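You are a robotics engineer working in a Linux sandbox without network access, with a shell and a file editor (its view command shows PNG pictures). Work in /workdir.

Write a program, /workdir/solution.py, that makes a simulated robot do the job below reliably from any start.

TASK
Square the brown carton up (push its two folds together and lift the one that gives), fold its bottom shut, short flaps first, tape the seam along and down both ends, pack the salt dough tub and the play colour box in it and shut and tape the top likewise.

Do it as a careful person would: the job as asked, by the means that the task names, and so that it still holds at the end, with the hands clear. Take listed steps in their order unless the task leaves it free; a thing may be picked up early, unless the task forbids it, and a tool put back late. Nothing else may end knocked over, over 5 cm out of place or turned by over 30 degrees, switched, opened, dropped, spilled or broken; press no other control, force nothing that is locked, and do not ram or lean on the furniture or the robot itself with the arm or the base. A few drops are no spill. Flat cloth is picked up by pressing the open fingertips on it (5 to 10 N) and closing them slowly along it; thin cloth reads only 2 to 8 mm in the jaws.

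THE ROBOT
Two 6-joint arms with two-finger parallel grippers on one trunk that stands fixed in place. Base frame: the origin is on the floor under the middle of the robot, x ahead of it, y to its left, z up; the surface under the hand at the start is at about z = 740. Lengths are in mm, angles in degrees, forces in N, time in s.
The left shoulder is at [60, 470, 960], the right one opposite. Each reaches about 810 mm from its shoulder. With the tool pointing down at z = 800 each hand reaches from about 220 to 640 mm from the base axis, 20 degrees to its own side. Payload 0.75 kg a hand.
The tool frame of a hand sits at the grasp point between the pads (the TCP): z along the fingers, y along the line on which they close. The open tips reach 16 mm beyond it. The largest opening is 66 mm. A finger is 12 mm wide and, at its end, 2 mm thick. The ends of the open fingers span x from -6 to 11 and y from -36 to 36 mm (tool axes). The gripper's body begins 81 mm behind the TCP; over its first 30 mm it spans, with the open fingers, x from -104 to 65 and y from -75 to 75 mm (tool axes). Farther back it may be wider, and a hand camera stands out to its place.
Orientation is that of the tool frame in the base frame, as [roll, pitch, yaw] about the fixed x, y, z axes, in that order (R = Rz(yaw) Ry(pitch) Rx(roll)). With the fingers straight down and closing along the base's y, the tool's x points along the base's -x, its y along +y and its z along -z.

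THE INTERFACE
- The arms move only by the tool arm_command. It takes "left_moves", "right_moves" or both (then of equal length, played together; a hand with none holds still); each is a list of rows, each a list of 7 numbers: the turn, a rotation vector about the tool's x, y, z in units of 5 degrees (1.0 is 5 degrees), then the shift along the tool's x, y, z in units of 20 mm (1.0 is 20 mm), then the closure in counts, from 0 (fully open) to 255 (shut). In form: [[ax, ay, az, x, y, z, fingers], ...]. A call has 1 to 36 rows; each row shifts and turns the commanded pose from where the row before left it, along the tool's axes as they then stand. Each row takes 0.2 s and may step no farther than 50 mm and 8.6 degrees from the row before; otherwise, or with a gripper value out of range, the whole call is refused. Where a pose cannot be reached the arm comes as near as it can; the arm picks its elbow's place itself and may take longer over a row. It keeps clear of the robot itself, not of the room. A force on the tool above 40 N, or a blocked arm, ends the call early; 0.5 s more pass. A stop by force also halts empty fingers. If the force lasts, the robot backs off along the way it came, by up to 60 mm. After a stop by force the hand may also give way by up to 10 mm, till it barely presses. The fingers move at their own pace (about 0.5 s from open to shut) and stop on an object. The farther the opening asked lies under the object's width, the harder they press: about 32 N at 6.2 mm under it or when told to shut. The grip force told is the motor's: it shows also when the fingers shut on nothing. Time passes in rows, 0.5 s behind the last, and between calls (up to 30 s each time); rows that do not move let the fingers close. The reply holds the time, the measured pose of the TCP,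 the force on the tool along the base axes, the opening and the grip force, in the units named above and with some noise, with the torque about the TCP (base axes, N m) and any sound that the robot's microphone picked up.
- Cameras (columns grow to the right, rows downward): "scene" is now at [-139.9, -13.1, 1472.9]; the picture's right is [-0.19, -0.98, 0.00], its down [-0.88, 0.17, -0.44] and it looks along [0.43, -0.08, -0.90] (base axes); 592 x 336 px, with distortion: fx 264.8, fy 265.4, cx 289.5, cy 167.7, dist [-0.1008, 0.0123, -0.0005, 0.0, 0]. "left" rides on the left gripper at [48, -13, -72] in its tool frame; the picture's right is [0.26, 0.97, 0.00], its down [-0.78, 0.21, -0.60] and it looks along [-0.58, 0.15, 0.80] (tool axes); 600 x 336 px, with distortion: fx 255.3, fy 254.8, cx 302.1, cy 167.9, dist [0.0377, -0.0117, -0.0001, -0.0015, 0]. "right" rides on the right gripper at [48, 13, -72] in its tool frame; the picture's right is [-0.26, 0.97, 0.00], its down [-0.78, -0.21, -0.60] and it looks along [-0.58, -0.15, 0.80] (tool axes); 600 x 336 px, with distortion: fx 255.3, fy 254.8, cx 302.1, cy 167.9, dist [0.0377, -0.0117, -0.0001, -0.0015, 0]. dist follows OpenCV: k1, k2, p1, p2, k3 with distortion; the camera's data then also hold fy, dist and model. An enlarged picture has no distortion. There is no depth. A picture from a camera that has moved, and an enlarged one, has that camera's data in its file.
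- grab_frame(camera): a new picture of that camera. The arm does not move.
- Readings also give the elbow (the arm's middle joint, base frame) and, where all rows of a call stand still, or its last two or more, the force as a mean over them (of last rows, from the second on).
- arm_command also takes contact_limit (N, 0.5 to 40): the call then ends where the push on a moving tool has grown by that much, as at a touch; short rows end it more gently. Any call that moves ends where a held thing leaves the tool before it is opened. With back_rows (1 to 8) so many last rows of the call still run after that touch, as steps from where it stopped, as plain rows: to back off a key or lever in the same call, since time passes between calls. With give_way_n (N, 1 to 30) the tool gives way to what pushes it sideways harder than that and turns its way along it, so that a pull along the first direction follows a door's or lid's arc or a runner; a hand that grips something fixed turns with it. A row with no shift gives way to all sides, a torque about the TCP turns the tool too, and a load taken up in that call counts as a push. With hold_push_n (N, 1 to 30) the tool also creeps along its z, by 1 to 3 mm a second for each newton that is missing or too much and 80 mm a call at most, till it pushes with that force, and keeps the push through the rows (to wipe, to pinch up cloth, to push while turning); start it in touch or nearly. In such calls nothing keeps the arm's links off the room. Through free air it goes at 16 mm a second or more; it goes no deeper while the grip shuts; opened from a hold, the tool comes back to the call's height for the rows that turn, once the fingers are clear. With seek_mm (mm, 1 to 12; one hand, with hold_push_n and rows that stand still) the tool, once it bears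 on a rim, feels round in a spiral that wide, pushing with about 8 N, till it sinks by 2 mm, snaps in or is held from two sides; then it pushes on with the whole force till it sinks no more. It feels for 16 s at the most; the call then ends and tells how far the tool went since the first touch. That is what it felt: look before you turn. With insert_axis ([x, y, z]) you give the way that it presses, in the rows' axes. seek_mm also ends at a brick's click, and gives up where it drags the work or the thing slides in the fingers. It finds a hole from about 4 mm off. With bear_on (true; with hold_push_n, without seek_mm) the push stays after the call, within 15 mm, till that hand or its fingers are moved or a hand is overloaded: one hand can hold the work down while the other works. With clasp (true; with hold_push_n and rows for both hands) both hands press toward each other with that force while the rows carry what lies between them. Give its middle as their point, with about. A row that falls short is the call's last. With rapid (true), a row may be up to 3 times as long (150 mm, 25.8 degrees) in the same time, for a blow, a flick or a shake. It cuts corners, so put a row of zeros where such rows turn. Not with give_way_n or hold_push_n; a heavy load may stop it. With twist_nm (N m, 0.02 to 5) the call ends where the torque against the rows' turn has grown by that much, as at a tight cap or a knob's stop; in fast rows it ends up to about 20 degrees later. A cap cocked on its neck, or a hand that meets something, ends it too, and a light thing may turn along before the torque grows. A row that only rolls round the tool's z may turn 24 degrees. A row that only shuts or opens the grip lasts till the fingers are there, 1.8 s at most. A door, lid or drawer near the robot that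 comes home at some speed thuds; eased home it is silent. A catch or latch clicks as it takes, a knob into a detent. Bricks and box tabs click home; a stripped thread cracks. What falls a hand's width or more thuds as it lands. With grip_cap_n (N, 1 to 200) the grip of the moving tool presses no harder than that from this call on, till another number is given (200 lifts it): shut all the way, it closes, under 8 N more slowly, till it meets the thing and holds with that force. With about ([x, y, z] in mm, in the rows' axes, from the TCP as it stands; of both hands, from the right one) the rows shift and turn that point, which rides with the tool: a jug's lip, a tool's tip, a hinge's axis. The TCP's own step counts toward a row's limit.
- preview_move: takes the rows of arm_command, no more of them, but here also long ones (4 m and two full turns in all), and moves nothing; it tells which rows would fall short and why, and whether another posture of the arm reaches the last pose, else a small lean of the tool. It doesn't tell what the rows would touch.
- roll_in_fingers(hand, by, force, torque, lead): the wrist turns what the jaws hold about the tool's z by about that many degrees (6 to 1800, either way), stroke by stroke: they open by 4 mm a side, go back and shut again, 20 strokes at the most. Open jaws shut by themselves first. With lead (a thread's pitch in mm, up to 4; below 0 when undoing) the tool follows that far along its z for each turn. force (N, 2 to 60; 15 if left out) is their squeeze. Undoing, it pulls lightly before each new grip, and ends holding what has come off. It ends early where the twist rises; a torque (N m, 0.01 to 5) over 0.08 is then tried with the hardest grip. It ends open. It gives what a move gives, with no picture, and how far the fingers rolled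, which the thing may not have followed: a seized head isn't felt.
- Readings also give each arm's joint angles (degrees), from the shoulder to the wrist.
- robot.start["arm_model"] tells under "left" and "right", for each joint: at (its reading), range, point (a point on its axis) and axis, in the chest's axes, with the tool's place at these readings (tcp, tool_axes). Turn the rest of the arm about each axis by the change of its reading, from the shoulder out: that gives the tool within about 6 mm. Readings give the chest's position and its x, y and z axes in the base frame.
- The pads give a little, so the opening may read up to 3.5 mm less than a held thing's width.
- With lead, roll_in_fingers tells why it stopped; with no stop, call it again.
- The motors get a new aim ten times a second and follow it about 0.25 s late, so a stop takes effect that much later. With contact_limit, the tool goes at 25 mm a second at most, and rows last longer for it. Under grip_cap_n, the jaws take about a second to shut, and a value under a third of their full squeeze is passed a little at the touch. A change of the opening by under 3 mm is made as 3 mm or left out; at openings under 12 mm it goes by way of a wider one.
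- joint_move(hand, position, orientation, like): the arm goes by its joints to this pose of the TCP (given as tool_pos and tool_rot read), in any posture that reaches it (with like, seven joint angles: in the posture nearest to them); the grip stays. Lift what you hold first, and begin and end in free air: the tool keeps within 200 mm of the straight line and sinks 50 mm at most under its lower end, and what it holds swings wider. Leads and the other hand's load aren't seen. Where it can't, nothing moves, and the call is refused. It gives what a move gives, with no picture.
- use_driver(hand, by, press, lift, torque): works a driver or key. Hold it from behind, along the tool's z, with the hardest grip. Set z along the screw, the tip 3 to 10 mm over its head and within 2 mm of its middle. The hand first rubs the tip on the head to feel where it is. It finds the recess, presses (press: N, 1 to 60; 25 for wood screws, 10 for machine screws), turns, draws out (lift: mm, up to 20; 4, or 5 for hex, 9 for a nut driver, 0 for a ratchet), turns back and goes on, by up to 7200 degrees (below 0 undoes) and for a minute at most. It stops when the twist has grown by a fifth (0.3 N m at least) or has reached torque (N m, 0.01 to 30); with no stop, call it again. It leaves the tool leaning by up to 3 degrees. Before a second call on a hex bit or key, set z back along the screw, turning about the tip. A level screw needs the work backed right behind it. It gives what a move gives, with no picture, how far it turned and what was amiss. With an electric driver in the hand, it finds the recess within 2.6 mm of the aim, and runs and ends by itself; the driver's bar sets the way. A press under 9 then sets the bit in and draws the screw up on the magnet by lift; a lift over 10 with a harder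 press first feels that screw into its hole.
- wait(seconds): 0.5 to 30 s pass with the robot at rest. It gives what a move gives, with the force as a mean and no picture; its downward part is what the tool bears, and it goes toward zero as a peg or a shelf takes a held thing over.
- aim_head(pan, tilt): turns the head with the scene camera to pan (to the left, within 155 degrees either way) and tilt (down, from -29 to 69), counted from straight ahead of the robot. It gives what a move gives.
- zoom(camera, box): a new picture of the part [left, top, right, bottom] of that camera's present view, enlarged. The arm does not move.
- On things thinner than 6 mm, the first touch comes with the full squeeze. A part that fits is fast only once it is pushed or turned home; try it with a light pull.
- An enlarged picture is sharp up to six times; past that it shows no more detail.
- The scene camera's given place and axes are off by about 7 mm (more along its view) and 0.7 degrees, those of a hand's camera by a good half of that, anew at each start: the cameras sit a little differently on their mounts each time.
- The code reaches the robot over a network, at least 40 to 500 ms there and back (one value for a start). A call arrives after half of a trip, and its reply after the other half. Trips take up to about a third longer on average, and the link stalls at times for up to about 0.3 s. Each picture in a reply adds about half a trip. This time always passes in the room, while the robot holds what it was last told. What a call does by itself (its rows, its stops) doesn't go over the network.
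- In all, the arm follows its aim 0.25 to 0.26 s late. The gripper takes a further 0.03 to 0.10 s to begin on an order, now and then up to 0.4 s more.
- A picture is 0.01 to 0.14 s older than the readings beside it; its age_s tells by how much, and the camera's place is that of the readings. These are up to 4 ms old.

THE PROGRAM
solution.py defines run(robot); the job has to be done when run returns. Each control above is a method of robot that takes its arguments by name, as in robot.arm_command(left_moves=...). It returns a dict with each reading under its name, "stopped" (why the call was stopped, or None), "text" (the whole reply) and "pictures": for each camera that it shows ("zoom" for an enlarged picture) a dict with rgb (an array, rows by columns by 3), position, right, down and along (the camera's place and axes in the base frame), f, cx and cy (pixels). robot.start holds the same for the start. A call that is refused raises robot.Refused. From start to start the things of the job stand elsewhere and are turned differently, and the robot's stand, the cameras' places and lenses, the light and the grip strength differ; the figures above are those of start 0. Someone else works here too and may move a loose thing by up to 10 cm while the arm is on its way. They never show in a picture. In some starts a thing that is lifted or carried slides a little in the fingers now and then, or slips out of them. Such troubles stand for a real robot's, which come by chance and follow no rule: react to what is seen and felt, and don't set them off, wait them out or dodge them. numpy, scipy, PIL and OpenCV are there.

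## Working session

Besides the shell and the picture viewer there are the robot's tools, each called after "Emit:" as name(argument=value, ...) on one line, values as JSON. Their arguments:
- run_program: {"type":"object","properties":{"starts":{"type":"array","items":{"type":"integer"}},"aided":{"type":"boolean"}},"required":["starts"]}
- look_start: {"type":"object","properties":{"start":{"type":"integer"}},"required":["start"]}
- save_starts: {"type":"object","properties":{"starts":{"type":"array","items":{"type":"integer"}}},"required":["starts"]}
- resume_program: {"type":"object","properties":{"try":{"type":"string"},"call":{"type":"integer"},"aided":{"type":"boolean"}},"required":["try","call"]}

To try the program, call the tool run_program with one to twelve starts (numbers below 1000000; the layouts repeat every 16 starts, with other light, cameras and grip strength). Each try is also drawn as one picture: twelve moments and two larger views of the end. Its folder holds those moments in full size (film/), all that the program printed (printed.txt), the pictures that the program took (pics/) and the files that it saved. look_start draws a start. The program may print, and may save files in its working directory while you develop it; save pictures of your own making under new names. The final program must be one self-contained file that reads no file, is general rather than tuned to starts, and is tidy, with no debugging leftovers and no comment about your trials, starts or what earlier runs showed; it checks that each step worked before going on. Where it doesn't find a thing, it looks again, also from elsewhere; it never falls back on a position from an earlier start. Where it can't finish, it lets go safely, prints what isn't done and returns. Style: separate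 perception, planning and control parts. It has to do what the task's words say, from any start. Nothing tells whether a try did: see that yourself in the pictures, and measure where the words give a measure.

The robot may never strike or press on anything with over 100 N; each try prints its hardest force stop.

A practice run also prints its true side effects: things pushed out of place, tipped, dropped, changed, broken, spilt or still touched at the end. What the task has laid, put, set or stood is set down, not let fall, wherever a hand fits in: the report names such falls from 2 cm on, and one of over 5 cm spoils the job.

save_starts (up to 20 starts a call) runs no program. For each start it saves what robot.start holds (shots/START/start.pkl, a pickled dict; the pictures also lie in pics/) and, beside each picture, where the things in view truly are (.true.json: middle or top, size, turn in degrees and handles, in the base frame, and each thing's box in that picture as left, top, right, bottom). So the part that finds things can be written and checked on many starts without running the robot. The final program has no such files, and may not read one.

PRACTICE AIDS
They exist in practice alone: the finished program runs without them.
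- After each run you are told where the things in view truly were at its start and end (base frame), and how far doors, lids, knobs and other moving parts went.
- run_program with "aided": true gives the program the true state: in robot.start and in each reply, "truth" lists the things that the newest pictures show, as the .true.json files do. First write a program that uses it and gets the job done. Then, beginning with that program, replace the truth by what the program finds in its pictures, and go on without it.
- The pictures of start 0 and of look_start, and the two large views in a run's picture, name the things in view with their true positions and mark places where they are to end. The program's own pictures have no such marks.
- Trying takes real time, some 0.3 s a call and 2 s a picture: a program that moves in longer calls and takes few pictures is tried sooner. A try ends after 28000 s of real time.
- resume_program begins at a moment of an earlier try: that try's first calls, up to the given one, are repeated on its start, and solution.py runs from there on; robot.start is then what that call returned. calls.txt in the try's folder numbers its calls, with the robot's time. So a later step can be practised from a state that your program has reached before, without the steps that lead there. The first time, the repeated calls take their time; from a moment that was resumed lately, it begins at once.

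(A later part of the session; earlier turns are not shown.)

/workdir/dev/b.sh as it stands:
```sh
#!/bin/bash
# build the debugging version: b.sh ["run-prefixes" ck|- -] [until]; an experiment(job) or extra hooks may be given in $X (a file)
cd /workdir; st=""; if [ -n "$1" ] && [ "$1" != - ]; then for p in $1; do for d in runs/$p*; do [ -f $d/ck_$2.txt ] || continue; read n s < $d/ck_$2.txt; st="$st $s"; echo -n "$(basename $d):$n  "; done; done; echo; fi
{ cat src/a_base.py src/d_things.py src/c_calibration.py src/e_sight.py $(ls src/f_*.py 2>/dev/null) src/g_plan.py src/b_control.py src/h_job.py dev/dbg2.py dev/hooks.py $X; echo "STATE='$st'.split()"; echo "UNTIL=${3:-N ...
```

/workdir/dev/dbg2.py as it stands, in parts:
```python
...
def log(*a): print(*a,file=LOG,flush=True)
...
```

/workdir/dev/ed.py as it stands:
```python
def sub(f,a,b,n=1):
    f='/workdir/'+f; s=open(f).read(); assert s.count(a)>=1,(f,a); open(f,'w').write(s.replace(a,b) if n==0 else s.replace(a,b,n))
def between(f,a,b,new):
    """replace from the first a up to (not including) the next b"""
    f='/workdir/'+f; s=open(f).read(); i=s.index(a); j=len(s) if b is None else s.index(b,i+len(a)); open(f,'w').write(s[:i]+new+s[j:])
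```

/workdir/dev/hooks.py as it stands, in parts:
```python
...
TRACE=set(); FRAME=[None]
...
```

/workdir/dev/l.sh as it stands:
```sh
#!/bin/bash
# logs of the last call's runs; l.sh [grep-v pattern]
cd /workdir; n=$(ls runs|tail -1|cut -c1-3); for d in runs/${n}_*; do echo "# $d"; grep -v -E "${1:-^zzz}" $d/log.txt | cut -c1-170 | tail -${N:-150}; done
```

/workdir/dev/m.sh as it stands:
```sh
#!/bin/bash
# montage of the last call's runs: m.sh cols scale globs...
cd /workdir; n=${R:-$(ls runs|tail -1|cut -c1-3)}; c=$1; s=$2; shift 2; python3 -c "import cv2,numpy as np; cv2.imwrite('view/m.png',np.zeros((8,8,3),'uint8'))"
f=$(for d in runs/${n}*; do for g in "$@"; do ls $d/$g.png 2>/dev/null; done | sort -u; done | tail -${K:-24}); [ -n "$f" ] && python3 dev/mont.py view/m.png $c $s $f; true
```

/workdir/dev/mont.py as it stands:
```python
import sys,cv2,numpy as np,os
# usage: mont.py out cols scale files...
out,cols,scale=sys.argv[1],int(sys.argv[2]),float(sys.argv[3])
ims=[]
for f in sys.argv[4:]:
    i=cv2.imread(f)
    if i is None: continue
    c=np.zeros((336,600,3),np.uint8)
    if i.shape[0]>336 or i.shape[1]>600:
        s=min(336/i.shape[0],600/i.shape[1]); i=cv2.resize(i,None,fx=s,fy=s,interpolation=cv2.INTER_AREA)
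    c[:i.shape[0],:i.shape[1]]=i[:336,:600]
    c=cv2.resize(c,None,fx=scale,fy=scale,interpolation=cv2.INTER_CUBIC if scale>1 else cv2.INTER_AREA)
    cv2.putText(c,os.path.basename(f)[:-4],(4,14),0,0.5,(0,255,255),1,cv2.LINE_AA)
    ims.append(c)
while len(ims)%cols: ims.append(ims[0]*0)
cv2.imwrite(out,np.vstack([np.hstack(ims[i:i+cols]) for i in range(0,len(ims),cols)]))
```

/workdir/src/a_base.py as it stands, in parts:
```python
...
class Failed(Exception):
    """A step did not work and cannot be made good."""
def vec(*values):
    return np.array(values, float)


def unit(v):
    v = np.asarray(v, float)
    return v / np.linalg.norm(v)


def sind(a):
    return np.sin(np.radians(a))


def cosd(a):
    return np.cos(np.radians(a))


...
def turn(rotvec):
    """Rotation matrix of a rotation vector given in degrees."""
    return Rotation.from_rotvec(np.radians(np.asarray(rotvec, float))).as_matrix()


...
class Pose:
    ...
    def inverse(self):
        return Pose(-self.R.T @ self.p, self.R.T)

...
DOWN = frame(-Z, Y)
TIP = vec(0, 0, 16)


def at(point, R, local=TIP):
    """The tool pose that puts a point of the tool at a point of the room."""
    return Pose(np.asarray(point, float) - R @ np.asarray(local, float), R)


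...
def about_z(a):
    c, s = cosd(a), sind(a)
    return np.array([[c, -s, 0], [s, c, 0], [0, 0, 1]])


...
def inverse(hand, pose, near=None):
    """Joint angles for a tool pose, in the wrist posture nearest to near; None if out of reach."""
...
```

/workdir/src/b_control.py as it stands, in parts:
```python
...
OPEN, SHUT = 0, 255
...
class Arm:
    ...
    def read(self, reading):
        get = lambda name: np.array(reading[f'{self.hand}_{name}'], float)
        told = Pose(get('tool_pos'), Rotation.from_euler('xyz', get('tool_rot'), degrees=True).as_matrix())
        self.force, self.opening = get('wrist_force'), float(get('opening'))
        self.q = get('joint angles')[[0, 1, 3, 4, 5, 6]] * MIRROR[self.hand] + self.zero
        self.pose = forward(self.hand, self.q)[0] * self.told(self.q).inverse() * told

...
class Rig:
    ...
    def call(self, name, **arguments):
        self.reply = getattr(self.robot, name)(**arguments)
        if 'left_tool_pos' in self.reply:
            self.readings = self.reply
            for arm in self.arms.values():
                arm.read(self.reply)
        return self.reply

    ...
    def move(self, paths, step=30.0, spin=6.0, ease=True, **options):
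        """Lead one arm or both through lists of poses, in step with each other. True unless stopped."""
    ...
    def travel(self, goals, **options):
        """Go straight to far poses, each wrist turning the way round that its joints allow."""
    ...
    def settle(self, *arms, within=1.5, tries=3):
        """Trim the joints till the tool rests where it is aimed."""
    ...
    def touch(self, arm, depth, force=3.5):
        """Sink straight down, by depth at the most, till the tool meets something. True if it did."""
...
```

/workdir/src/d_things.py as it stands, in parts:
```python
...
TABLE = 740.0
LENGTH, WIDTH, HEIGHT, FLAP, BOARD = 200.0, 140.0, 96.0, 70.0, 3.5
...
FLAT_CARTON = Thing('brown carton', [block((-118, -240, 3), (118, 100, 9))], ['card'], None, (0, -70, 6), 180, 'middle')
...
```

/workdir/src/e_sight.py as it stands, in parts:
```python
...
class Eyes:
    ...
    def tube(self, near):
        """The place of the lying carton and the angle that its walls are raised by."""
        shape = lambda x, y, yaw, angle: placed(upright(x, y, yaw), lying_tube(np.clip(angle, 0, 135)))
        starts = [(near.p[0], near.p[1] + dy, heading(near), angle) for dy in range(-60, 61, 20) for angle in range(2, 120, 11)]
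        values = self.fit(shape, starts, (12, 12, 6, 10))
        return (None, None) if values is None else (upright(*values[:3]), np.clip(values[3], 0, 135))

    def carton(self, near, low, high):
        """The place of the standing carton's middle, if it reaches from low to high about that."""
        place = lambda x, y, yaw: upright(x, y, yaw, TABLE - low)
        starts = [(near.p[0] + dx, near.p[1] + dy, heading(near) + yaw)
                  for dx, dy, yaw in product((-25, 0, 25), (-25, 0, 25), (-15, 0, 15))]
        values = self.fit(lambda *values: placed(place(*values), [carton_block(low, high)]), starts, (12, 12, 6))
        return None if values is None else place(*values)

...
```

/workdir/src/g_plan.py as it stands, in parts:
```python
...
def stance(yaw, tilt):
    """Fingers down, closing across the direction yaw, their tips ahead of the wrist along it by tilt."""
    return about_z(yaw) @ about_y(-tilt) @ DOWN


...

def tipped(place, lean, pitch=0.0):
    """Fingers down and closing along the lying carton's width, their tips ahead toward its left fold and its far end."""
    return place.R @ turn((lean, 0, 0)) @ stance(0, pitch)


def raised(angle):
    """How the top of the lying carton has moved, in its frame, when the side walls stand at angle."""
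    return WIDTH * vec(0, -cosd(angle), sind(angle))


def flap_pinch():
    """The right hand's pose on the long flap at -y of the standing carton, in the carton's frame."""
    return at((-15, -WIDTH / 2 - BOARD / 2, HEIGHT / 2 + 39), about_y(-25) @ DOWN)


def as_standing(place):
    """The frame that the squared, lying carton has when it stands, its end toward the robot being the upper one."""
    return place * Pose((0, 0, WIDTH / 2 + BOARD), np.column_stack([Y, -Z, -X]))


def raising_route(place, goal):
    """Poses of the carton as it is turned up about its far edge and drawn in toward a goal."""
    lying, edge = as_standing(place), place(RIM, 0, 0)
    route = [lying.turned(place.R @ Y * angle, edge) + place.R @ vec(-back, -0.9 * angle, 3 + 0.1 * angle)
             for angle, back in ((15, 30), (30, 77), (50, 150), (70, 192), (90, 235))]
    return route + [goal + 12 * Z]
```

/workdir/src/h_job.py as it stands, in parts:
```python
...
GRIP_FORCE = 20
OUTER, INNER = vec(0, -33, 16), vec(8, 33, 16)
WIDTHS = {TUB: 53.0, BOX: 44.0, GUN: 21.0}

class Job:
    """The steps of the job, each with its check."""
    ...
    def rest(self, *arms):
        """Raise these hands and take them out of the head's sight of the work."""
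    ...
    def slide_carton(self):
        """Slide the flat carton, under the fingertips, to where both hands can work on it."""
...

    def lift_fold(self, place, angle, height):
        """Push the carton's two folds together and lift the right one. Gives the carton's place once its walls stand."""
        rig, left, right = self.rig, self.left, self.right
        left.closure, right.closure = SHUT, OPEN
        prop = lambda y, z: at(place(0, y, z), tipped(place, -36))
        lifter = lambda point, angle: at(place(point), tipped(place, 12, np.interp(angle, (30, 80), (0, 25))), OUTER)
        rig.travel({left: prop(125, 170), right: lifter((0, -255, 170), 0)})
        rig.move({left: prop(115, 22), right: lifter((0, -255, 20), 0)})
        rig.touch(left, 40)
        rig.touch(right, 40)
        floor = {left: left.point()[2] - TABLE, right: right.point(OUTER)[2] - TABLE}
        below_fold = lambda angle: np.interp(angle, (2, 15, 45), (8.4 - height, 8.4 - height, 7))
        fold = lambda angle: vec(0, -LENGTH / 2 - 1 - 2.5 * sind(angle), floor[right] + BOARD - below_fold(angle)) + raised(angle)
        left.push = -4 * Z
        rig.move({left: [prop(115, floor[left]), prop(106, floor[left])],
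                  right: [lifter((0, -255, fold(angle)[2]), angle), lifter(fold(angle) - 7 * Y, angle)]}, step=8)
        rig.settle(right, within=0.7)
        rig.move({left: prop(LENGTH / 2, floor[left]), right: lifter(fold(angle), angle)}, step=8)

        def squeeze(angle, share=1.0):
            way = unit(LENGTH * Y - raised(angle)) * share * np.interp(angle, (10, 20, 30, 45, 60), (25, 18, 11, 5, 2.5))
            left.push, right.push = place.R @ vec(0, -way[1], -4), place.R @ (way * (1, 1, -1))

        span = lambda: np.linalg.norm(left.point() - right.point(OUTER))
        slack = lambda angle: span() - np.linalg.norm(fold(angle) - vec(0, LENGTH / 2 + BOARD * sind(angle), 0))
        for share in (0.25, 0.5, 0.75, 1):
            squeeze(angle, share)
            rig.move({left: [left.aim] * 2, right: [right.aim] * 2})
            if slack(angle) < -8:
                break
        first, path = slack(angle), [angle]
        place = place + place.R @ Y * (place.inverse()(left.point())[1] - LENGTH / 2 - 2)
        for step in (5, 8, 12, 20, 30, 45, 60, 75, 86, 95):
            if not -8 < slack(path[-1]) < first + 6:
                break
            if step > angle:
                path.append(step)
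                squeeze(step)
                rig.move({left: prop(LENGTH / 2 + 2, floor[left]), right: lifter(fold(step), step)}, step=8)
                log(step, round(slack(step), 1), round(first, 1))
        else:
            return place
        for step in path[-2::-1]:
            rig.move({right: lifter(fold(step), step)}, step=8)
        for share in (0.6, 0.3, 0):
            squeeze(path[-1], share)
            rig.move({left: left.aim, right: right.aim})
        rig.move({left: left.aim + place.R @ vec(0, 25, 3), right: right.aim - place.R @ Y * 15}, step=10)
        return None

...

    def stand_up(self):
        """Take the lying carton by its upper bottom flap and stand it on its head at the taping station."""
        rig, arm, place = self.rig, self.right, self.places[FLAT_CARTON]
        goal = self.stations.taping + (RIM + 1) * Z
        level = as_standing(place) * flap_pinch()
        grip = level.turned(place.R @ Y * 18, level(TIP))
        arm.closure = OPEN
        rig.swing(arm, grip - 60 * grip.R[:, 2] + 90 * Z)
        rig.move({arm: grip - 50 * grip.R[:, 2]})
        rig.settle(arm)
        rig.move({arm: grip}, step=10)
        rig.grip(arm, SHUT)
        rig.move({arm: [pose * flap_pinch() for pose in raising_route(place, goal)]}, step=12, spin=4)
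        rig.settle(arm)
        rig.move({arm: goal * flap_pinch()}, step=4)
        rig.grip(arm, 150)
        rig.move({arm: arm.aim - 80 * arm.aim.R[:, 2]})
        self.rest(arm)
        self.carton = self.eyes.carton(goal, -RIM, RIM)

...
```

```bash
cd /workdir && N=70 dev/l.sh "changed by as"
```

```text
# runs/086_start0
294 :1165 L[1 125 169] e[1 0 -1] F[-7 4 1] R[1 -223 177] e[1 -1 0] F[-7 -6 -2] [413 9 -2] lw=40
295 :1166 L[2 115 23] e[2 0 1] F[-6 3 4] R[-1 -225 26] e[-1 -2 -1] F[2 0 5] [415 36 -2] lw=13 tilt3
298 :1173 L[0 110 13] e[0 4 -7] F[-7 4 5] R[3 -181 104] e[3 -1 4] F[-6 -7 1] [415 35 -2] lw=12
299 :1175 R[1 -180 100] e[1 0 0] F[-7 -6 1] [415 34 -2] lw=12
300 :1175 R[-2 -180 99] e[-2 0 -2] F[8 6 -3] [415 34 -2] lw=12
301 :1175 R[0 -179 102] e[0 1 1] F[0 2 -5] [415 34 -2] lw=12
302 :1176 L[-1 105 14] e[-1 5 -6] F[-5 5 4] R[0 -173 102] e[0 0 2] F[-6 -7 0] [415 30 -2] lw=13
303 :1186 L[-1 103 14] e[-1 3 -6] F[-3 3 3] R[1 -171 103] e[1 2 2] F[-6 -6 0] [414 29 -2] lw=13
304 :1186 L[-4 100 13] e[-4 0 -6] F[-1 3 1] R[-1 -168 104] e[-1 5 3] F[-5 -6 0] [412 26 -1] lw=12
305 :1205 L[-5 97 14] e[-5 -3 -6] F[-3 3 3] R[-1 -168 104] e[-1 5 3] F[-5 -6 0] [411 24 -1] lw=12
306 :1205 L[-5 97 14] e[-5 -3 -6] F[1 0 2] R[-1 -167 103] e[-1 5 3] F[-5 -6 1] [411 24 -1] lw=12
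307 :1205 L[-5 98 14] e[-5 -2 -6] F[-7 2 5] R[0 -167 104] e[0 6 3] F[-1 0 2] [411 24 -1] lw=12
308 :1206 L[-5 128 18] e[-5 3 -5] F[7 -5 -5] R[0 -188 102] e[0 0 1] F[7 7 -3] [411 26 -1] lw=12
   313 fit tube [407.5  24.    0.    9.5] ('true', array([411.,  26.,  -1.]))
   T  ([411.0, 26.0, 742.0], -91.0, 0) lw=12
314 :1165 L[2 126 172] e[2 1 2] F[-5 3 2] R[-1 -223 176] e[-1 0 -1] F[-6 -6 -1] [411 26 -1] lw=12
315 :1166 L[-1 114 23] e[-1 -1 1] F[-5 4 4] R[-3 -224 27] e[-3 -1 1] F[1 1 4] [411 26 -1] lw=12 tilt1
318 :1173 L[-2 108 3] e[-2 2 -6] F[-6 4 3] R[6 -215 28] e[6 0 -1] F[-6 -6 3] [409 29 1] lw=11
319 :1175 R[1 -214 28] e[1 0 -1] F[-5 -5 1] [409 29 0] lw=11
320 :1175 R[-1 -215 29] e[-1 0 -1] F[0 0 -5] [410 29 0] lw=11
321 :1175 R[0 -213 30] e[0 1 1] F[9 4 -4] [410 29 0] lw=12
322 :1176 L[-2 103 3] e[-2 3 -6] F[-5 4 4] R[0 -206 31] e[0 2 1] F[-7 -5 2] [410 27 0] lw=12
323 :1186 L[-3 101 3] e[-3 1 -6] F[-6 9 3] R[0 -203 32] e[0 4 2] F[-8 -9 2] [410 26 0] lw=13
324 :1186 L[-3 101 3] e[-3 1 -6] F[-5 15 4] R[1 -203 32] e[1 4 2] F[-1 -12 4] [410 26 0] lw=13
325 :1186 L[-3 100 3] e[-3 0 -6] F[-8 21 5] R[1 -203 32] e[1 4 2] F[-2 -17 3] [410 26 0] lw=13
326 :1186 L[-3 100 3] e[-3 0 -6] F[-5 25 4] R[1 -203 32] e[1 4 3] F[-1 -21 2] [410 25 0] lw=13
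327 :1197 L[-3 99 3] e[-3 -1 -6] F[-7 24 6] R[2 -201 45] e[2 8 9] F[3 -15 0] [411 25 0] lw=18
12 -6.6 -5.2
328 :1197 L[-2 98 3] e[-2 -1 -6] F[-2 16 3] R[1 -194 66] e[1 10 12] F[2 -12 -2] [411 24 0] lw=27
20 -8.8 -5.2
329 :1202 R[1 -201 46] e[1 7 10] F[2 -13 8] [411 24 0] lw=19
330 :1202 R[1 -203 38] e[1 6 9] F[2 -12 8] [411 24 0] lw=16
331 :1205 L[-2 98 3] e[-2 -2 -6] F[3 6 0] R[0 -205 35] e[0 5 5] F[2 -7 5] [410 24 0] lw=14
332 :1205 L[-3 97 3] e[-3 -2 -5] F[3 1 1] R[-1 -206 33] e[-1 3 4] F[1 -2 4] [410 23 0] lw=13
333 :1205 L[-3 98 3] e[-3 -2 -6] F[-1 0 0] R[-1 -207 31] e[-1 2 2] F[2 1 3] [410 23 0] lw=12
334 :1206 L[-6 126 8] e[-6 1 -4] F[7 -4 -5] R[-2 -223 31] e[-2 2 1] F[8 6 -5] [408 51 0] lw=13 tilt1
   339 fit tube [407.4  54.3   2.3  10.5] ('true', array([410.,  56.,   1.]))
   T  ([410.0, 56.0, 742.0], -89.0, 0) lw=14
340 :1165 L[1 124 170] e[1 -1 0] F[-6 4 2] R[0 -221 178] e[0 2 1] F[-7 -6 0] [410 56 1] lw=14
341 :1166 L[2 115 22] e[2 0 0] F[-5 3 4] R[-1 -221 27] e[-1 1 0] F[2 0 3] [410 56 1] lw=11 tilt1
344 :1173 L[-1 114 2] e[-1 8 0] F[-13 13 16] R[4 -212 35] e[4 2 0] F[-7 -6 2] [409 57 2] lw=12
345 :1175 R[0 -214 35] e[0 0 0] F[8 4 -3] [409 57 2] lw=12
346 :1176 L[1 112 2] e[1 12 0] F[-12 19 22] R[0 -207 36] e[0 0 1] F[-7 -7 3] [409 57 2] lw=12
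347 :1186 L[4 105 2] e[4 5 0] F[-4 13 10] R[-3 -201 36] e[-3 6 1] F[-7 -9 3] [410 60 1] lw=12
348 :1186 L[4 104 2] e[4 4 0] F[-2 16 9] R[-3 -202 36] e[-3 5 1] F[-5 -13 1] [410 59 1] lw=12
349 :1186 L[4 102 2] e[4 2 0] F[2 17 8] R[-2 -203 36] e[-2 4 1] F[0 -14 4] [411 58 1] lw=12
350 :1186 L[3 102 3] e[3 2 0] F[-4 22 9] R[-1 -202 36] e[-1 5 1] F[-5 -22 2] [410 58 2] lw=12
351 :1197 L[2 102 3] e[2 0 0] F[9 13 2] R[2 -199 47] e[2 7 8] F[1 -16 0] [410 58 2] lw=17
12 -4.7 -3.4
352 :1197 L[1 102 3] e[1 0 0] F[7 10 2] R[2 -192 68] e[2 9 12] F[2 -12 -1] [410 58 3] lw=26
20 -6.5 -3.4
353 :1197 L[0 102 3] e[0 0 0] F[4 4 3] R[0 -185 84] e[0 7 7] F[1 -7 -3] [408 57 2] lw=34
30 -5.6 -3.4
354 :1197 L[-1 102 2] e[-1 0 0] F[4 1 4] R[-1 -166 107] e[-1 3 3] F[8 4 -2] [407 56 2] lw=46
45 -3.8 -3.4
355 :1197 L[-1 102 2] e[-1 0 0] F[1 -1 2] R[0 -141 129] e[0 0 3] F[2 -1 -4] [408 56 2] lw=59
60 -0.5 -3.4
356 :1197 L[-1 102 2] e[-1 0 0] F[0 -2 2] R[3 -108 142] e[3 -1 2] F[-5 -9 1] [408 55 3] lw=75
75 -0.5 -3.4
357 :1197 L[-1 102 2] e[-1 0 0] F[1 -1 3] R[4 -84 147] e[4 -3 2] F[-6 -12 0] [409 55 3] lw=86
86 1.4 -3.4
358 :1197 L[0 106 2] e[0 4 0] F[1 3 4] R[14 -77 147] e[14 -18 3] F[-8 -22 2] [413 50 5] lw=91 tilt1
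95 18.2 -3.4
359 :1218 R[21 -74 149] e[14 -15 5] F[-7 -19 7] [417 36 7] lw=97 tilt2
360 :1221 R[18 -74 149] e[11 -15 1] F[-5 -14 -1] [420 38 6] lw=97 tilt1
361 :1224 L[1 213 191] e[1 1 -2] F[0 -1 -5] [408 101 -2] lw=44
362 :1227 R[3 -39 139] e[-4 -2 -11] F[-9 -15 -1] [408 101 -2] lw=44
363 :1227 R[6 -18 132] e[-2 -3 -11] F[-10 -17 -1] [408 101 -2] lw=44
CRASH Failed('the right hand cannot reach [408.  60. 887.]') [('square_up', 1248), ('overbend', 1227), ('move', 928), ('<genexpr>', 928), ('_play2', 1391), ('play', 943),
   T crash ([408.0, 101.0, 742.0], -92.0, 0) ftf=1 lw=44
```

```bash
cd /workdir && cut -c1-170 runs/086_start0/log.txt | head -75
```

```text
   108 fit tube [406.3 -58.4   0.5  -5.7] ('true', array([412., -57.,   0.]))
   T  ([412.0, -57.0, 742.0], -90.0, 0) lw=2
   109 see carton S [405.1 -58.3   0.5]  err [-6.9 -1.3  0.5]
110 :1165 L[-1 126 170] e[-1 1 0] F[-6 6 1] R[5 -226 179] e[5 -3 2] F[-6 -4 -1] [412 -57 0]
111 :1166 L[2 116 23] e[2 1 1] F[-5 5 4] R[5 -222 29] e[5 0 2] F[2 0 3] [412 -57 0]
114 :1173 L[2 113 3] e[2 7 0] F[-10 12 11] R[10 -216 13] e[10 0 -1] F[-7 -3 3] [412 -57 0]
115 :1175 R[1 -215 13] e[1 0 -1] F[8 2 -6] [412 -57 0]
116 :1175 R[-1 -216 14] e[-1 0 0] F[7 2 -6] [412 -57 0]
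117 :1175 R[0 -216 15] e[0 0 1] F[10 2 -5] [412 -57 0]
118 :1176 L[4 110 3] e[4 10 0] F[-10 13 12] R[1 -209 16] e[1 0 2] F[-6 -4 3] [412 -57 0]
119 :1186 L[4 105 3] e[4 5 0] F[-5 11 7] R[-1 -203 17] e[-1 5 2] F[-3 -6 3] [412 -52 -1]
120 :1186 L[3 103 3] e[3 3 0] F[-1 13 7] R[-1 -204 16] e[-1 4 2] F[-6 -12 3] [412 -54 0]
121 :1186 L[3 103 3] e[3 3 0] F[-3 20 8] R[-1 -204 16] e[-1 4 2] F[-3 -16 2] [411 -54 0]
122 :1186 L[1 101 3] e[1 1 0] F[-3 23 7] R[-1 -206 16] e[-1 3 2] F[-5 -21 1] [410 -56 0]
123 :1197 L[0 101 3] e[0 0 0] F[8 13 3] R[1 -205 26] e[1 4 4] F[3 -17 -5] [410 -56 0] lw=6
5 -2.5 -1.9
124 :1197 L[0 101 3] e[0 -1 0] F[6 14 3] R[1 -204 34] e[1 4 5] F[0 -18 -5] [410 -56 0] lw=9
8 -2.9 -1.9
125 :1197 L[-1 101 3] e[-1 0 0] F[2 15 2] R[-1 -202 43] e[-1 4 5] F[1 -16 -4] [409 -56 0] lw=13
12 -3.4 -1.9
126 :1197 L[-1 101 3] e[-1 0 0] F[7 8 3] R[0 -197 62] e[0 5 6] F[-1 -13 -4] [409 -56 0] lw=21
20 -3.7 -1.9
127 :1197 L[-1 101 3] e[-1 0 0] F[1 6 4] R[1 -191 81] e[1 1 4] F[0 -8 -5] [409 -56 0] lw=26 tilt1
30 -0.6 -1.9
128 :1197 L[-1 101 3] e[-1 0 0] F[3 0 3] R[0 -174 105] e[0 -4 2] F[9 -1 -1] [409 -56 0] lw=39 tilt1
45 3.4 -1.9
129 :1197 L[-1 102 3] e[-1 0 0] F[6 -5 0] R[1 -148 128] e[1 -7 3] F[8 0 0] [409 -57 0] lw=55
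60 5.6 -1.9
130 :1202 R[-1 -172 105] e[-1 -2 1] F[-7 -5 1] [409 -56 0] lw=41
131 :1202 R[-2 -191 79] e[-2 1 2] F[-8 -3 1] [408 -56 0] lw=28
132 :1202 R[-3 -200 57] e[-3 2 1] F[1 2 4] [408 -56 0] lw=19
133 :1202 R[-4 -206 39] e[-4 1 1] F[-3 -1 2] [408 -56 0] lw=16
134 :1202 R[-2 -206 30] e[-2 2 1] F[1 1 3] [408 -56 0] lw=12
135 :1202 R[-1 -207 23] e[-1 2 2] F[1 1 3] [408 -56 0] lw=10 tilt1
136 :1202 R[-2 -208 16] e[-2 1 2] F[-1 0 4] [408 -57 0] lw=9 tilt6
137 :1205 L[-1 103 3] e[-1 1 0] F[-2 0 3] R[-2 -208 15] e[-2 1 1] F[0 1 4] [408 -57 0] lw=9 tilt6
138 :1205 L[-1 103 3] e[-1 1 0] F[1 -3 2] R[-2 -210 13] e[-2 -1 -1] F[-4 -1 4] [408 -57 0] lw=9 tilt8
139 :1205 L[-1 103 3] e[-1 1 0] F[0 -3 3] R[-2 -210 13] e[-2 -1 -1] F[-2 1 2] [408 -57 0] lw=9 tilt8
140 :1206 L[-4 129 3] e[-4 3 -3] F[6 -6 -5] R[0 -224 15] e[0 0 1] F[7 4 -4] [408 -57 0] lw=8 tilt4
   145 fit tube [404.8 -59.4   1.4   5.8] ('true', array([408., -57.,   0.]))
   T  ([408.0, -57.0, 742.0], -90.0, 0) lw=10
   146 see carton S [405.9 -59.9   1.3]  err [-2.1 -2.9  1.3]
147 :1165 L[1 125 169] e[1 0 -1] F[-8 6 1] R[1 -221 176] e[1 2 -1] F[-7 -3 -1] [408 -57 0] lw=10
148 :1166 L[3 114 22] e[3 -1 0] F[-6 6 4] R[-3 -222 26] e[-3 1 -1] F[1 0 3] [408 -57 0] lw=10
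151 :1173 L[3 110 3] e[3 4 0] F[-11 13 13] R[2 -216 14] e[2 0 1] F[-6 -4 3] [406 -54 2] lw=8 tilt4
152 :1175 R[1 -215 13] e[1 0 0] F[-5 -3 3] [406 -54 2] lw=8 tilt4
153 :1175 R[-2 -217 13] e[-2 -1 0] F[6 2 -6] [408 -55 1] lw=8 tilt5
154 :1175 R[-1 -215 14] e[-1 1 0] F[-6 -3 3] [408 -54 1] lw=8 tilt4
155 :1176 L[5 106 3] e[5 6 0] F[-10 14 13] R[-1 -210 13] e[-1 -1 0] F[-7 -4 4] [408 -52 0] lw=7 tilt3
156 :1186 L[6 103 3] e[6 3 0] F[-7 15 10] R[-1 -202 15] e[-1 6 2] F[-7 -6 3] [408 -54 0] lw=7 tilt2
157 :1186 L[6 103 3] e[6 3 0] F[-4 18 9] R[-1 -202 15] e[-1 6 2] F[-5 -10 2] [408 -54 0] lw=7 tilt2
158 :1186 L[6 103 3] e[6 3 0] F[-1 20 8] R[0 -202 14] e[0 7 1] F[-7 -17 3] [408 -54 1] lw=7 tilt2
159 :1186 L[6 103 3] e[6 3 0] F[-4 29 10] R[1 -202 14] e[1 7 1] F[-8 -23 5] [409 -54 1] lw=7 tilt2
160 :1197 L[5 103 3] e[5 0 0] F[11 11 -4] R[1 -200 24] e[1 7 4] F[3 -19 -3] [408 -54 1] lw=10 tilt2
5 -5.4 -4.4
161 :1197 L[5 103 3] e[5 0 0] F[9 13 -4] R[2 -199 34] e[2 8 6] F[-1 -18 -2] [409 -54 1] lw=14 tilt2
8 -6.1 -4.4
162 :1197 L[4 103 3] e[4 1 0] F[12 9 -3] R[3 -196 45] e[3 10 8] F[2 -16 -2] [408 -54 2] lw=19 tilt2
12 -7.2 -4.4
163 :1197 L[2 103 3] e[2 1 0] F[10 6 -3] R[2 -189 64] e[2 11 9] F[0 -10 -2] [406 -54 2] lw=28 tilt2
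20 -8.5 -4.4
164 :1202 R[1 -197 44] e[1 9 6] F[3 -10 6] [406 -54 2] lw=19 tilt2
165 :1202 R[0 -199 32] e[0 8 4] F[4 -11 6] [406 -54 1] lw=14 tilt2
166 :1202 R[0 -200 25] e[0 8 4] F[3 -10 5] [405 -54 1] lw=11 tilt2
167 :1202 R[-1 -201 16] e[-1 7 3] F[2 -11 5] [405 -54 1] lw=7 tilt2
168 :1205 L[-1 103 3] e[-1 1 0] F[4 5 -1] R[-2 -202 13] e[-2 7 0] F[0 -6 3] [403 -54 1] lw=6 tilt2
169 :1205 L[-1 103 3] e[-1 0 0] F[5 -1 -1] R[-2 -202 12] e[-2 6 -1] F[0 -2 4] [403 -54 1] lw=6 tilt3
170 :1205 L[-1 103 3] e[-1 1 0] F[6 -6 -2] R[-1 -206 11] e[-1 2 -2] F[0 0 2] [402 -55 2] lw=6 tilt3
171 :1206 L[-3 129 3] e[-3 1 -3] F[5 -7 -5] R[-1 -222 14] e[-1 1 1] F[6 4 -5] [403 -56 2] lw=5
   176 fit tube [399.2 -58.5   2.9   3.1] ('true', array([403., -56.,   2.]))
   T  ([403.0, -56.0, 742.0], -88.0, 0) lw=7
   177 see carton S [400.  -59.3   2.6]  err [-3.  -3.3  0.6]
178 :1165 L[0 124 171] e[0 -1 1] F[-6 7 1] R[0 -221 176] e[0 2 -1] F[-8 -4 -1] [403 -56 2] lw=7
179 :1166 L[0 113 22] e[0 -2 0] F[-3 5 4] R[-3 -221 26] e[-3 1 -1] F[2 1 5] [403 -56 2] lw=7
182 :1173 L[1 110 3] e[1 4 0] F[-9 12 12] R[3 -217 18] e[3 -1 3] F[-6 -4 2] [401 -55 3] lw=7
```

```bash
cd /workdir && python3 - <<'E'
exec(open('/workdir/dev/ed.py').read())
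between('src/h_job.py','    def lift_fold(','    def stand_up(','''    def lift_fold(self, place, angle, height):
        """Push the carton's two folds together and lift the right one. Gives the carton's place once its walls stand."""
        rig, left, right = self.rig, self.left, self.right
        left.closure, right.closure = SHUT, OPEN
        floor = {left: 0.0, right: 0.0}
        prop = lambda y, rise=0.0, angle=0.0: fold_prop(place, y, floor[left] + rise, angle)
        lifter = lambda angle, out=0.0, rise=0.0: fold_lifter(place, angle, height, out, floor[right] + rise)
        rig.travel({left: prop(125, 170), right: lifter(angle, 14, 170 - raised(angle)[2])})
        rig.move({left: prop(115, 22), right: lifter(angle, 14, 14)})
        for arm, point in [(left, TIP), (right, OUTER)][:2 if angle < 9 else 1]:
            rig.touch(arm, 40)
            floor[arm] = arm.point(point)[2] - TABLE
        left.push = -3 * Z
        rig.move({left: [prop(115), prop(106)], right: [lifter(angle, 14), lifter(angle, 7)]}, step=8)
        rig.settle(right, within=0.7)
        rig.move({left: prop(LENGTH / 2), right: lifter(angle)}, step=8)

        def squeeze(angle, share=1.0):
            way = unit(LENGTH * Y - raised(angle)) * share * np.interp(angle, (10, 20, 30, 45, 60), (25, 18, 11, 5, 2.5))
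            left.push, right.push = place.R @ vec(0, -way[1], -3), place.R @ way

        def slack(angle):
            span = lambda one, other: np.linalg.norm(one(TIP) - other(OUTER))
            return span(left.pose, right.pose) - span(prop(LENGTH / 2), lifter(angle))

        for share in (0.25, 0.5, 0.75, 1):
            squeeze(angle, share)
            rig.move({left: [left.aim] * 2, right: [right.aim] * 2})
            if slack(angle) < -12:
                break
        first, path = slack(angle), [angle]
        place = place + place.R @ Y * (place.inverse()(left.point())[1] - LENGTH / 2 - 2)
        for step in (5, 8, 12, 20, 30, 45, 60, 75, 87):
            if not -16 < slack(path[-1]) < first + (6.5 if path[-1] <= 30 else 20):
                break
            if step > angle:
                path.append(step)
                squeeze(step)
                rig.move({left: prop(LENGTH / 2 + 2, angle=step), right: lifter(step)}, step=8, spin=3)
                log('  step', step, round(slack(step), 1), round(first, 1))
        else:
            return place
        for step in path[-2::-1]:
            rig.move({right: lifter(step)}, step=8)
        for share in (0.6, 0.3, 0):
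            squeeze(path[-1], share)
            rig.move({left: left.aim, right: right.aim})
        rig.move({left: left.aim + place.R @ vec(0, 25, 3), right: right.aim - place.R @ Y * 15}, step=10)
        rig.move({left: left.aim + place.R @ vec(0, 60, 150), right: right.aim + 120 * Z})
        return None

    def overbend(self, place, angle, furthest):
        """Lean the walls far past upright by a fingertip on top, so that they spring back to square."""
        rig, left, right = self.rig, self.left, self.right
        propped, right.closure = left.push.any(), OPEN
        top = lambda angle, rise: top_presser(place, angle, rise)
        if not propped:
            rig.travel({right: top(angle, 60)})
            rig.move({right: top(angle, 12)})
        right.push = place.R @ vec(0, 2, -4)
        rig.move({right: top(angle, -2)}, step=4, spin=2)
        rise = right.point(INNER)[2] - top(angle, 0)(INNER)[2]
        right.push = place.R @ vec(0, 2, -8)
        rig.move({right: [top(angle, rise)] * 2})
        if propped:
            left.push = np.zeros(3)
            rig.move({left: left.aim + place.R @ vec(0, 35, 8), right: top(97, rise)}, step=6, spin=2)
            rig.move({left: left.aim + place.R @ vec(0, 110, 190)})
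        for step in np.linspace(97, furthest, 6):
            right.push = place.R @ vec(0, np.interp(step, (90, 120), (2.5, 0)), -np.interp(step, (100, 140), (8, 4)))
            rig.move({right: top(step, rise)}, step=8, spin=3)
        rig.call('wait', seconds=6)
        right.push = np.zeros(3)
        rig.move({right: [top(step, rise + 0.15 * (furthest - step)) for step in np.linspace(furthest, 100, 4)[1:]]
                  + [top(95, 35)]}, step=10, spin=4)

    def square_up(self):
        furthest = 141
        for height in (6, 5, 7, 4, 6, 7.5, 3, 6):
            place, angle = self.eyes.tube(self.places[FLAT_CARTON])
            if place is None or angle < 9:
                self.slide_carton()
                place, angle = self.places[FLAT_CARTON], 2
            self.places[FLAT_CARTON] = place
            if abs(angle - 90) < 6:
                return
            if angle < 76:
                place, angle = self.lift_fold(place, angle, height), 87
            else:
                furthest += 0.8 * (90 - angle)
            if place is not None:
                self.overbend(place, angle, furthest)
            self.rest(self.left, self.right)
        raise Failed('the carton does not stay square')

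''')
sub('src/h_job.py',"OUTER, INNER = vec(0, -33, 16), vec(8, 33, 16)\n","")
sub('src/a_base.py',"TIP = vec(0, 0, 16)\n","TIP, OUTER, INNER = vec(0, 0, 16), vec(0, -33, 16), vec(8, 33, 16)\n")
between('src/g_plan.py','def tipped(','def flap_pinch(','''def raised(angle):
    """How the top of the lying carton has moved, in its frame, when the side walls stand at angle."""
    return WIDTH * vec(0, -cosd(angle), sind(angle))


def fold_prop(place, y, z, angle):
    """The shut left hand at the lying carton's left fold, leaning away from walls that stand at angle."""
    return at(place(0, y, z), place.R @ turn((-np.interp(angle, (30, 75), (36, 45)), 0, 0)) @ DOWN)


def fold_lifter(place, angle, height, out, rise):
    """The open right hand with its outer fingertip at the right fold, which it meets at height while that lies flat."""
    below = np.interp(angle, (15, 45), (BOARD + raised(2)[2] - height, 5))
    point = vec(0, -LENGTH / 2 - 1 - 2.5 * sind(angle) - out, BOARD - below + rise) + raised(angle)
    return at(place(point), place.R @ turn((12, 0, 0)) @ stance(0, np.interp(angle, (30, 80), (0, 20))), OUTER)


def top_presser(place, angle, rise):
    """The open right hand with its inner fingertip on top of the lying carton."""
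    yaw, lean, pitch = (np.interp(angle, (87, 100, 125), values) for values in ((0, 0, 30), (3, -6, -6), (20, 25, 35)))
    R = place.R @ about_z(yaw) @ turn((lean, 0, 0)) @ stance(0, pitch)
    return at(place(vec(-6, -38, 2 * BOARD + rise) + raised(angle)), R, INNER)


''')
E
cat > /tmp/x.py <<'E'
TRACE|={'lift_fold','overbend'}
_lf=Job.lift_fold; H=[0.5]
def _lf2(self,place,angle,h):
    FRAME[0]=place; return _lf(self,place,angle,H.pop() if H else h)
Job.lift_fold=_lf2
E
X=/tmp/x.py dev/b.sh 075_start0 4 6
```

```text
075_start0:107  
```

Emit:
resume_program(try="075_start0", call=107, aided=true)

```text
start 0: the program ran to its end; ended at 335 s after 91 calls; force stops 0; side effects: none; picture: runs/087_start0/film.png
truly, at the start (base frame, mm): brown carton middle [472.0, -96.0, 742.0], turned -92.0 degrees; salt dough tub middle [300.0, 72.0, 771.0], turned 142.0 degrees; brown carton inside top [430.0, -95.0, 813.0], turned -92.0 degrees; play colour box middle [466.0, 128.0, 765.0], turned -179.0 degrees; brown carton back bottom flap middle [384.0, -233.0, 751.0], turned to 0.0 degrees (shut 90.0, open 0.0); brown carton front bottom flap middle [388.0, -93.0, 742.0], turned to 0.0 degrees (shut 90.0, open 0.0); brown carton left bottom flap middle [393.0, -63.0, 748.0], turned to 0.0 degrees (shut 90.0, open 0.0); brown carton back wall middle [468.0, -236.0, 751.0], turned to 178.0 degrees (shut 90.0, open 0.0); brown carton left wall middle [473.0, -66.0, 748.0], turned to 2.0 degrees (shut 90.0, open 0.0); noodle die middle [328.0, 350.0, 747.0], turned 90.0 degrees; pin cap middle [423.0, 350.0, 749.0], turned 90.0 degrees; brown carton back top flap middle [551.0, -238.0, 751.0], turned to 0.0 degrees (shut 90.0, open 0.0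); brown carton left top flap middle [552.0, -68.0, 748.0], turned to 0.0 degrees (shut 90.0, open 0.0); brown carton front top flap middle [555.0, -98.0, 742.0], turned to 0.0 degrees (shut 90.0, open 0.0); press piston middle [528.0, 345.0, 777.0], turned 90.0 degrees; red tape gun middle [436.0, -430.0, 769.0], turned 5.0 degrees
truly, at the end (base frame, mm): brown carton middle [305.0, -172.0, 859.0], turned -44.0 degrees; salt dough tub middle [353.0, 254.0, 771.0], turned 163.0 degrees; brown carton inside top [355.0, -121.0, 901.0], turned -44.0 degrees; play colour box middle [467.0, 242.0, 765.0], turned 136.0 degrees; brown carton right bottom flap middle [430.0, -194.0, 939.0], turned to 0.0 degrees (shut 90.0, open 0.0); brown carton front bottom flap middle [305.0, -172.0, 943.0], turned to 0.4 degrees (shut 90.0, open 0.0); noodle die middle [328.0, 350.0, 747.0], turned 90.0 degrees; brown carton right wall middle [430.0, -194.0, 859.0], turned to 87.0 degrees (shut 90.0, open 0.0); red tape gun middle [436.0, -430.0, 769.0], turned 5.0 degrees; pin cap middle [423.0, 350.0, 749.0], turned 90.0 degrees; star die middle [338.0, 440.0, 747.0], turned 90.0 degrees; lever knob middle [433.0, 440.0, 757.0], turned 90.0 degrees; press piston middle [528.0, 345.0, 777.0], turned 90.0 degrees; brown carton right top flap middle [430.0, -195.0, 779.0], turned to -0.0 degrees (shut 90.0, open 0.0); press barrel middle [538.0, 435.0, 775.0], turned 90.0 degrees; brown carton front top flap middle [305.0, -171.0, 775.0], turned to 1.3 degrees (shut 90.0, open 0.0)
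truly, parts that move: brown carton back bottom flap turns from 90 (shut) to 0 (open) degrees: 0 at the start, -11 to 0.7 on the way, 0.7 at the end; brown carton front bottom flap turns from 90 (shut) to 0 (open) degrees: 0 at the start, 0 to 0.4 on the way, 0.4 at the end; brown carton left bottom flap turns from 90 (shut) to 0 (open) degrees: 0 at the start, 0 to 0 on the way, 0 at the end; brown carton back wall turns from 90 (shut) to 0 (open) degrees: 178 at the start, 45 to 178 on the way, 93 at the end; brown carton left wall turns from 90 (shut) to 0 (open) degrees: 2 at the start, 2 to 135 on the way, 87 at the end; brown carton back top flap turns from 90 (shut) to 0 (open) degrees: 0 at the start, 0 to 0 on the way, 0 at the end; brown carton left top flap turns from 90 (shut) to 0 (open) degrees: 0 at the start, 0 to 0 on the way, 0 at the end; brown carton front top flap turns from 90 (shut) to 0 (open) degrees: 0 at the start, 0 to 1.3 on the way, 1.3 at the end
```

```bash
cd /workdir && cut -c1-150 runs/087_start0/log.txt | grep -v "changed by as" | awk 'NR>10' | head -90
```

```text
119 :1199 L[1 102 3] e[1 2 0] F[-5 16 5] R[-3 -205 8] e[-3 4 -1] F[-4 -11 4] [411 -55 0]
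120 :1199 L[2 102 3] e[2 2 0] F[2 15 4] R[-3 -205 8] e[-3 4 -1] F[-6 -17 4] [412 -55 0]
121 :1199 L[1 101 3] e[1 1 0] F[0 22 3] R[-3 -205 8] e[-3 4 -1] F[-6 -23 5] [411 -56 0]
122 :1210 L[0 101 3] e[0 0 0] F[10 11 1] R[-4 -205 13] e[-4 4 -3] F[2 -18 -7] [410 -56 0] tilt1
  step 5 -2.5 -2.4
123 :1210 L[-1 101 3] e[-1 0 0] F[10 12 0] R[-4 -204 20] e[-4 4 -3] F[1 -19 -6] [410 -56 0] tilt2
  step 8 -1.8 -2.4
124 :1210 L[-1 102 3] e[-1 0 0] F[7 14 0] R[-3 -204 31] e[-3 3 -2] F[3 -17 -6] [410 -55 0] tilt4
  step 12 -0.9 -2.4
125 :1210 L[-1 102 3] e[-1 0 0] F[6 9 2] R[-4 -202 48] e[-4 0 -4] F[0 -14 -4] [409 -55 0] tilt7
  step 20 2.3 -2.4
126 :1210 L[-1 102 3] e[-1 0 0] F[6 4 2] R[-2 -199 72] e[-2 -7 -4] F[0 -10 -4] [409 -54 0] tilt11
  step 30 8.4 -2.4
127 :1215 R[-5 -203 48] e[-5 -1 -4] F[1 -7 4] [409 -55 0] tilt7
128 :1215 R[-7 -204 31] e[-7 2 -2] F[2 -5 4] [408 -56 0] tilt4
129 :1215 R[-8 -205 21] e[-8 3 -3] F[-1 -7 4] [408 -56 -1] tilt2
130 :1215 R[-7 -205 14] e[-7 4 -2] F[0 -6 3] [408 -56 0] tilt1
131 :1215 R[-7 -205 8] e[-7 4 -1] F[0 -5 8] [408 -56 0]
132 :1218 L[-2 102 3] e[-2 1 0] F[1 4 4] R[-7 -206 8] e[-7 4 -1] F[-3 -5 11] [408 -56 0]
133 :1218 L[-2 102 3] e[-2 1 0] F[-1 2 4] R[-7 -206 8] e[-7 4 -1] F[-3 -2 12] [407 -56 0]
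134 :1218 L[-3 102 3] e[-3 1 0] F[-2 0 5] R[-7 -206 8] e[-7 3 -1] F[-3 3 8] [407 -56 0]
135 :1219 L[-2 130 3] e[-2 4 -3] F[6 -7 -6] R[-2 -223 8] e[-2 1 0] F[7 4 -5] [407 -55 0]
136 :1220 L[-1 192 153] e[-1 5 -3] F[3 -3 -4] R[-4 -226 127] e[-4 -2 -2] F[0 0 -5] [407 -55 0]
   141 fit tube [402.4 -57.1   0.3  -5.8] ('true', array([407., -55.,   0.]))
   T  ([407.0, -55.0, 742.0], -90.0, 0) lw=2
   142 see carton S [400.  -57.1   0.6]  err [-7.  -2.1  0.6]
143 :1179 L[0 124 170] e[0 -1 0] F[-6 5 0] R[0 -221 177] e[0 1 0] F[-8 -4 -1] [407 -55 0]
144 :1180 L[4 113 23] e[4 -2 1] F[-1 1 4] R[-2 -222 25] e[-2 1 -1] F[1 0 4] [407 -55 0]
147 :1185 L[4 110 3] e[4 4 0] F[-11 14 14] R[4 -216 10] e[4 0 -3] F[-7 -4 2] [407 -55 0]
148 :1186 R[0 -215 12] e[0 1 -1] F[7 3 -5] [407 -55 0]
149 :1186 R[-1 -215 13] e[-1 1 0] F[6 4 -5] [407 -55 0]
150 :1186 R[0 -216 13] e[0 0 0] F[6 3 -5] [407 -55 0]
151 :1187 L[7 106 3] e[7 6 0] F[-11 16 16] R[2 -209 15] e[2 0 2] F[-7 -4 2] [407 -55 0]
152 :1199 L[8 103 3] e[8 3 0] F[-4 13 10] R[2 -205 15] e[2 3 2] F[-2 -6 3] [408 -53 0]
153 :1199 L[8 101 3] e[8 1 0] F[-2 16 8] R[1 -206 15] e[1 2 2] F[-4 -11 2] [408 -55 0]
154 :1199 L[6 100 3] e[6 0 0] F[2 16 8] R[2 -207 15] e[2 1 2] F[-2 -17 3] [407 -56 1]
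155 :1199 L[6 100 3] e[6 0 0] F[-2 25 7] R[2 -207 15] e[2 1 2] F[-4 -21 3] [407 -56 1]
156 :1210 L[6 99 3] e[6 0 0] F[-2 26 6] R[1 -207 22] e[1 3 1] F[6 -15 -6] [407 -57 0] lw=5
  step 5 -1.7 -1.7
157 :1210 L[5 98 3] e[5 -1 0] F[-2 23 5] R[1 -207 29] e[1 3 2] F[4 -16 -4] [406 -57 1] lw=8
  step 8 -2.0 -1.7
158 :1210 L[5 98 3] e[5 -2 0] F[-2 22 6] R[2 -206 41] e[2 3 3] F[3 -16 -4] [406 -58 1] lw=12
  step 12 -2.2 -1.7
159 :1210 L[4 97 3] e[4 -2 0] F[2 13 4] R[-1 -203 57] e[-1 1 1] F[-1 -14 -4] [404 -59 0] lw=19
  step 20 -1.1 -1.7
160 :1210 L[3 97 3] e[3 -3 0] F[4 6 2] R[-1 -194 79] e[-1 0 1] F[-1 -9 -3] [403 -60 0] lw=29
  step 30 -0.5 -1.7
161 :1210 L[1 99 3] e[1 -1 0] F[2 0 6] R[-1 -176 105] e[-1 -4 -1] F[8 -1 -2] [403 -58 1] lw=40 tilt1
  step 45 4.7 -1.7
162 :1210 L[2 101 3] e[2 1 0] F[-1 3 9] R[3 -149 130] e[3 -6 2] F[1 -4 -3] [404 -56 1] lw=54 tilt1
  step 60 8.9 -1.7
163 :1210 L[2 101 3] e[2 1 0] F[-1 2 9] R[3 -116 146] e[3 -6 4] F[-5 -8 0] [404 -56 1] lw=71
  step 75 9.4 -1.7
164 :1210 L[2 101 3] e[2 1 0] F[-1 2 9] R[4 -84 153] e[4 -3 7] F[-4 -9 7] [405 -57 2] lw=85
  step 87 8.4 -1.7
165 :1232 R[5 -84 148] e[3 -3 3] F[-5 -9 4] [405 -57 2] lw=84
166 :1235 R[3 -85 149] e[2 -4 0] F[-2 -3 0] [405 -57 2] lw=83
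167 :1238 L[2 136 9] e[2 2 -1] F[6 -5 -7] R[3 -59 154] e[2 -3 1] F[-4 -8 5] [405 -56 2] lw=93
168 :1239 L[3 249 201] e[3 4 0] F[0 -2 -5] [405 -56 2] lw=93
169 :1242 R[3 -59 154] e[2 -3 1] F[-5 -9 5] [405 -56 2] lw=93
170 :1242 R[7 -36 152] e[2 -2 3] F[-4 -6 5] [405 -56 2] lw=102
171 :1242 R[12 -11 146] e[2 0 3] F[2 3 8] [405 -56 2] lw=112
172 :1242 R[17 11 138] e[2 0 5] F[0 4 8] [405 -56 2] lw=120
173 :1242 R[18 31 124] e[2 2 4] F[-3 -5 5] [405 -56 2] lw=130
174 :1242 R[24 43 116] e[8 0 12] F[-6 -11 11] [410 -54 1] lw=135 tilt1
176 :1245 R[4 -66 188] e[3 -5 2] F[5 9 -2] [407 -58 1] lw=92
   181 fit tube [403.2 -60.    0.7  92. ] ('true', array([407., -58.,   1.]))
   T  ([407.0, -58.0, 742.0], -89.0, 0) lw=92
== ck 5 call 182 t=300
   197 fit carton [ 356.8 -128.6  141.5] ('true', array([ 354.8, -120.4,  859. ,  136. ]))
   T  ([305.0, -172.0, 859.0], -44.0, 90) bbf=1 ftf=1 lw=87
== ck 6 call 198 t=335
DONE 334.9
```

```bash
cd /workdir; dev/m.sh 2 1.3 '0181_tube' '0197_carton'
```

```text
(no output)
```

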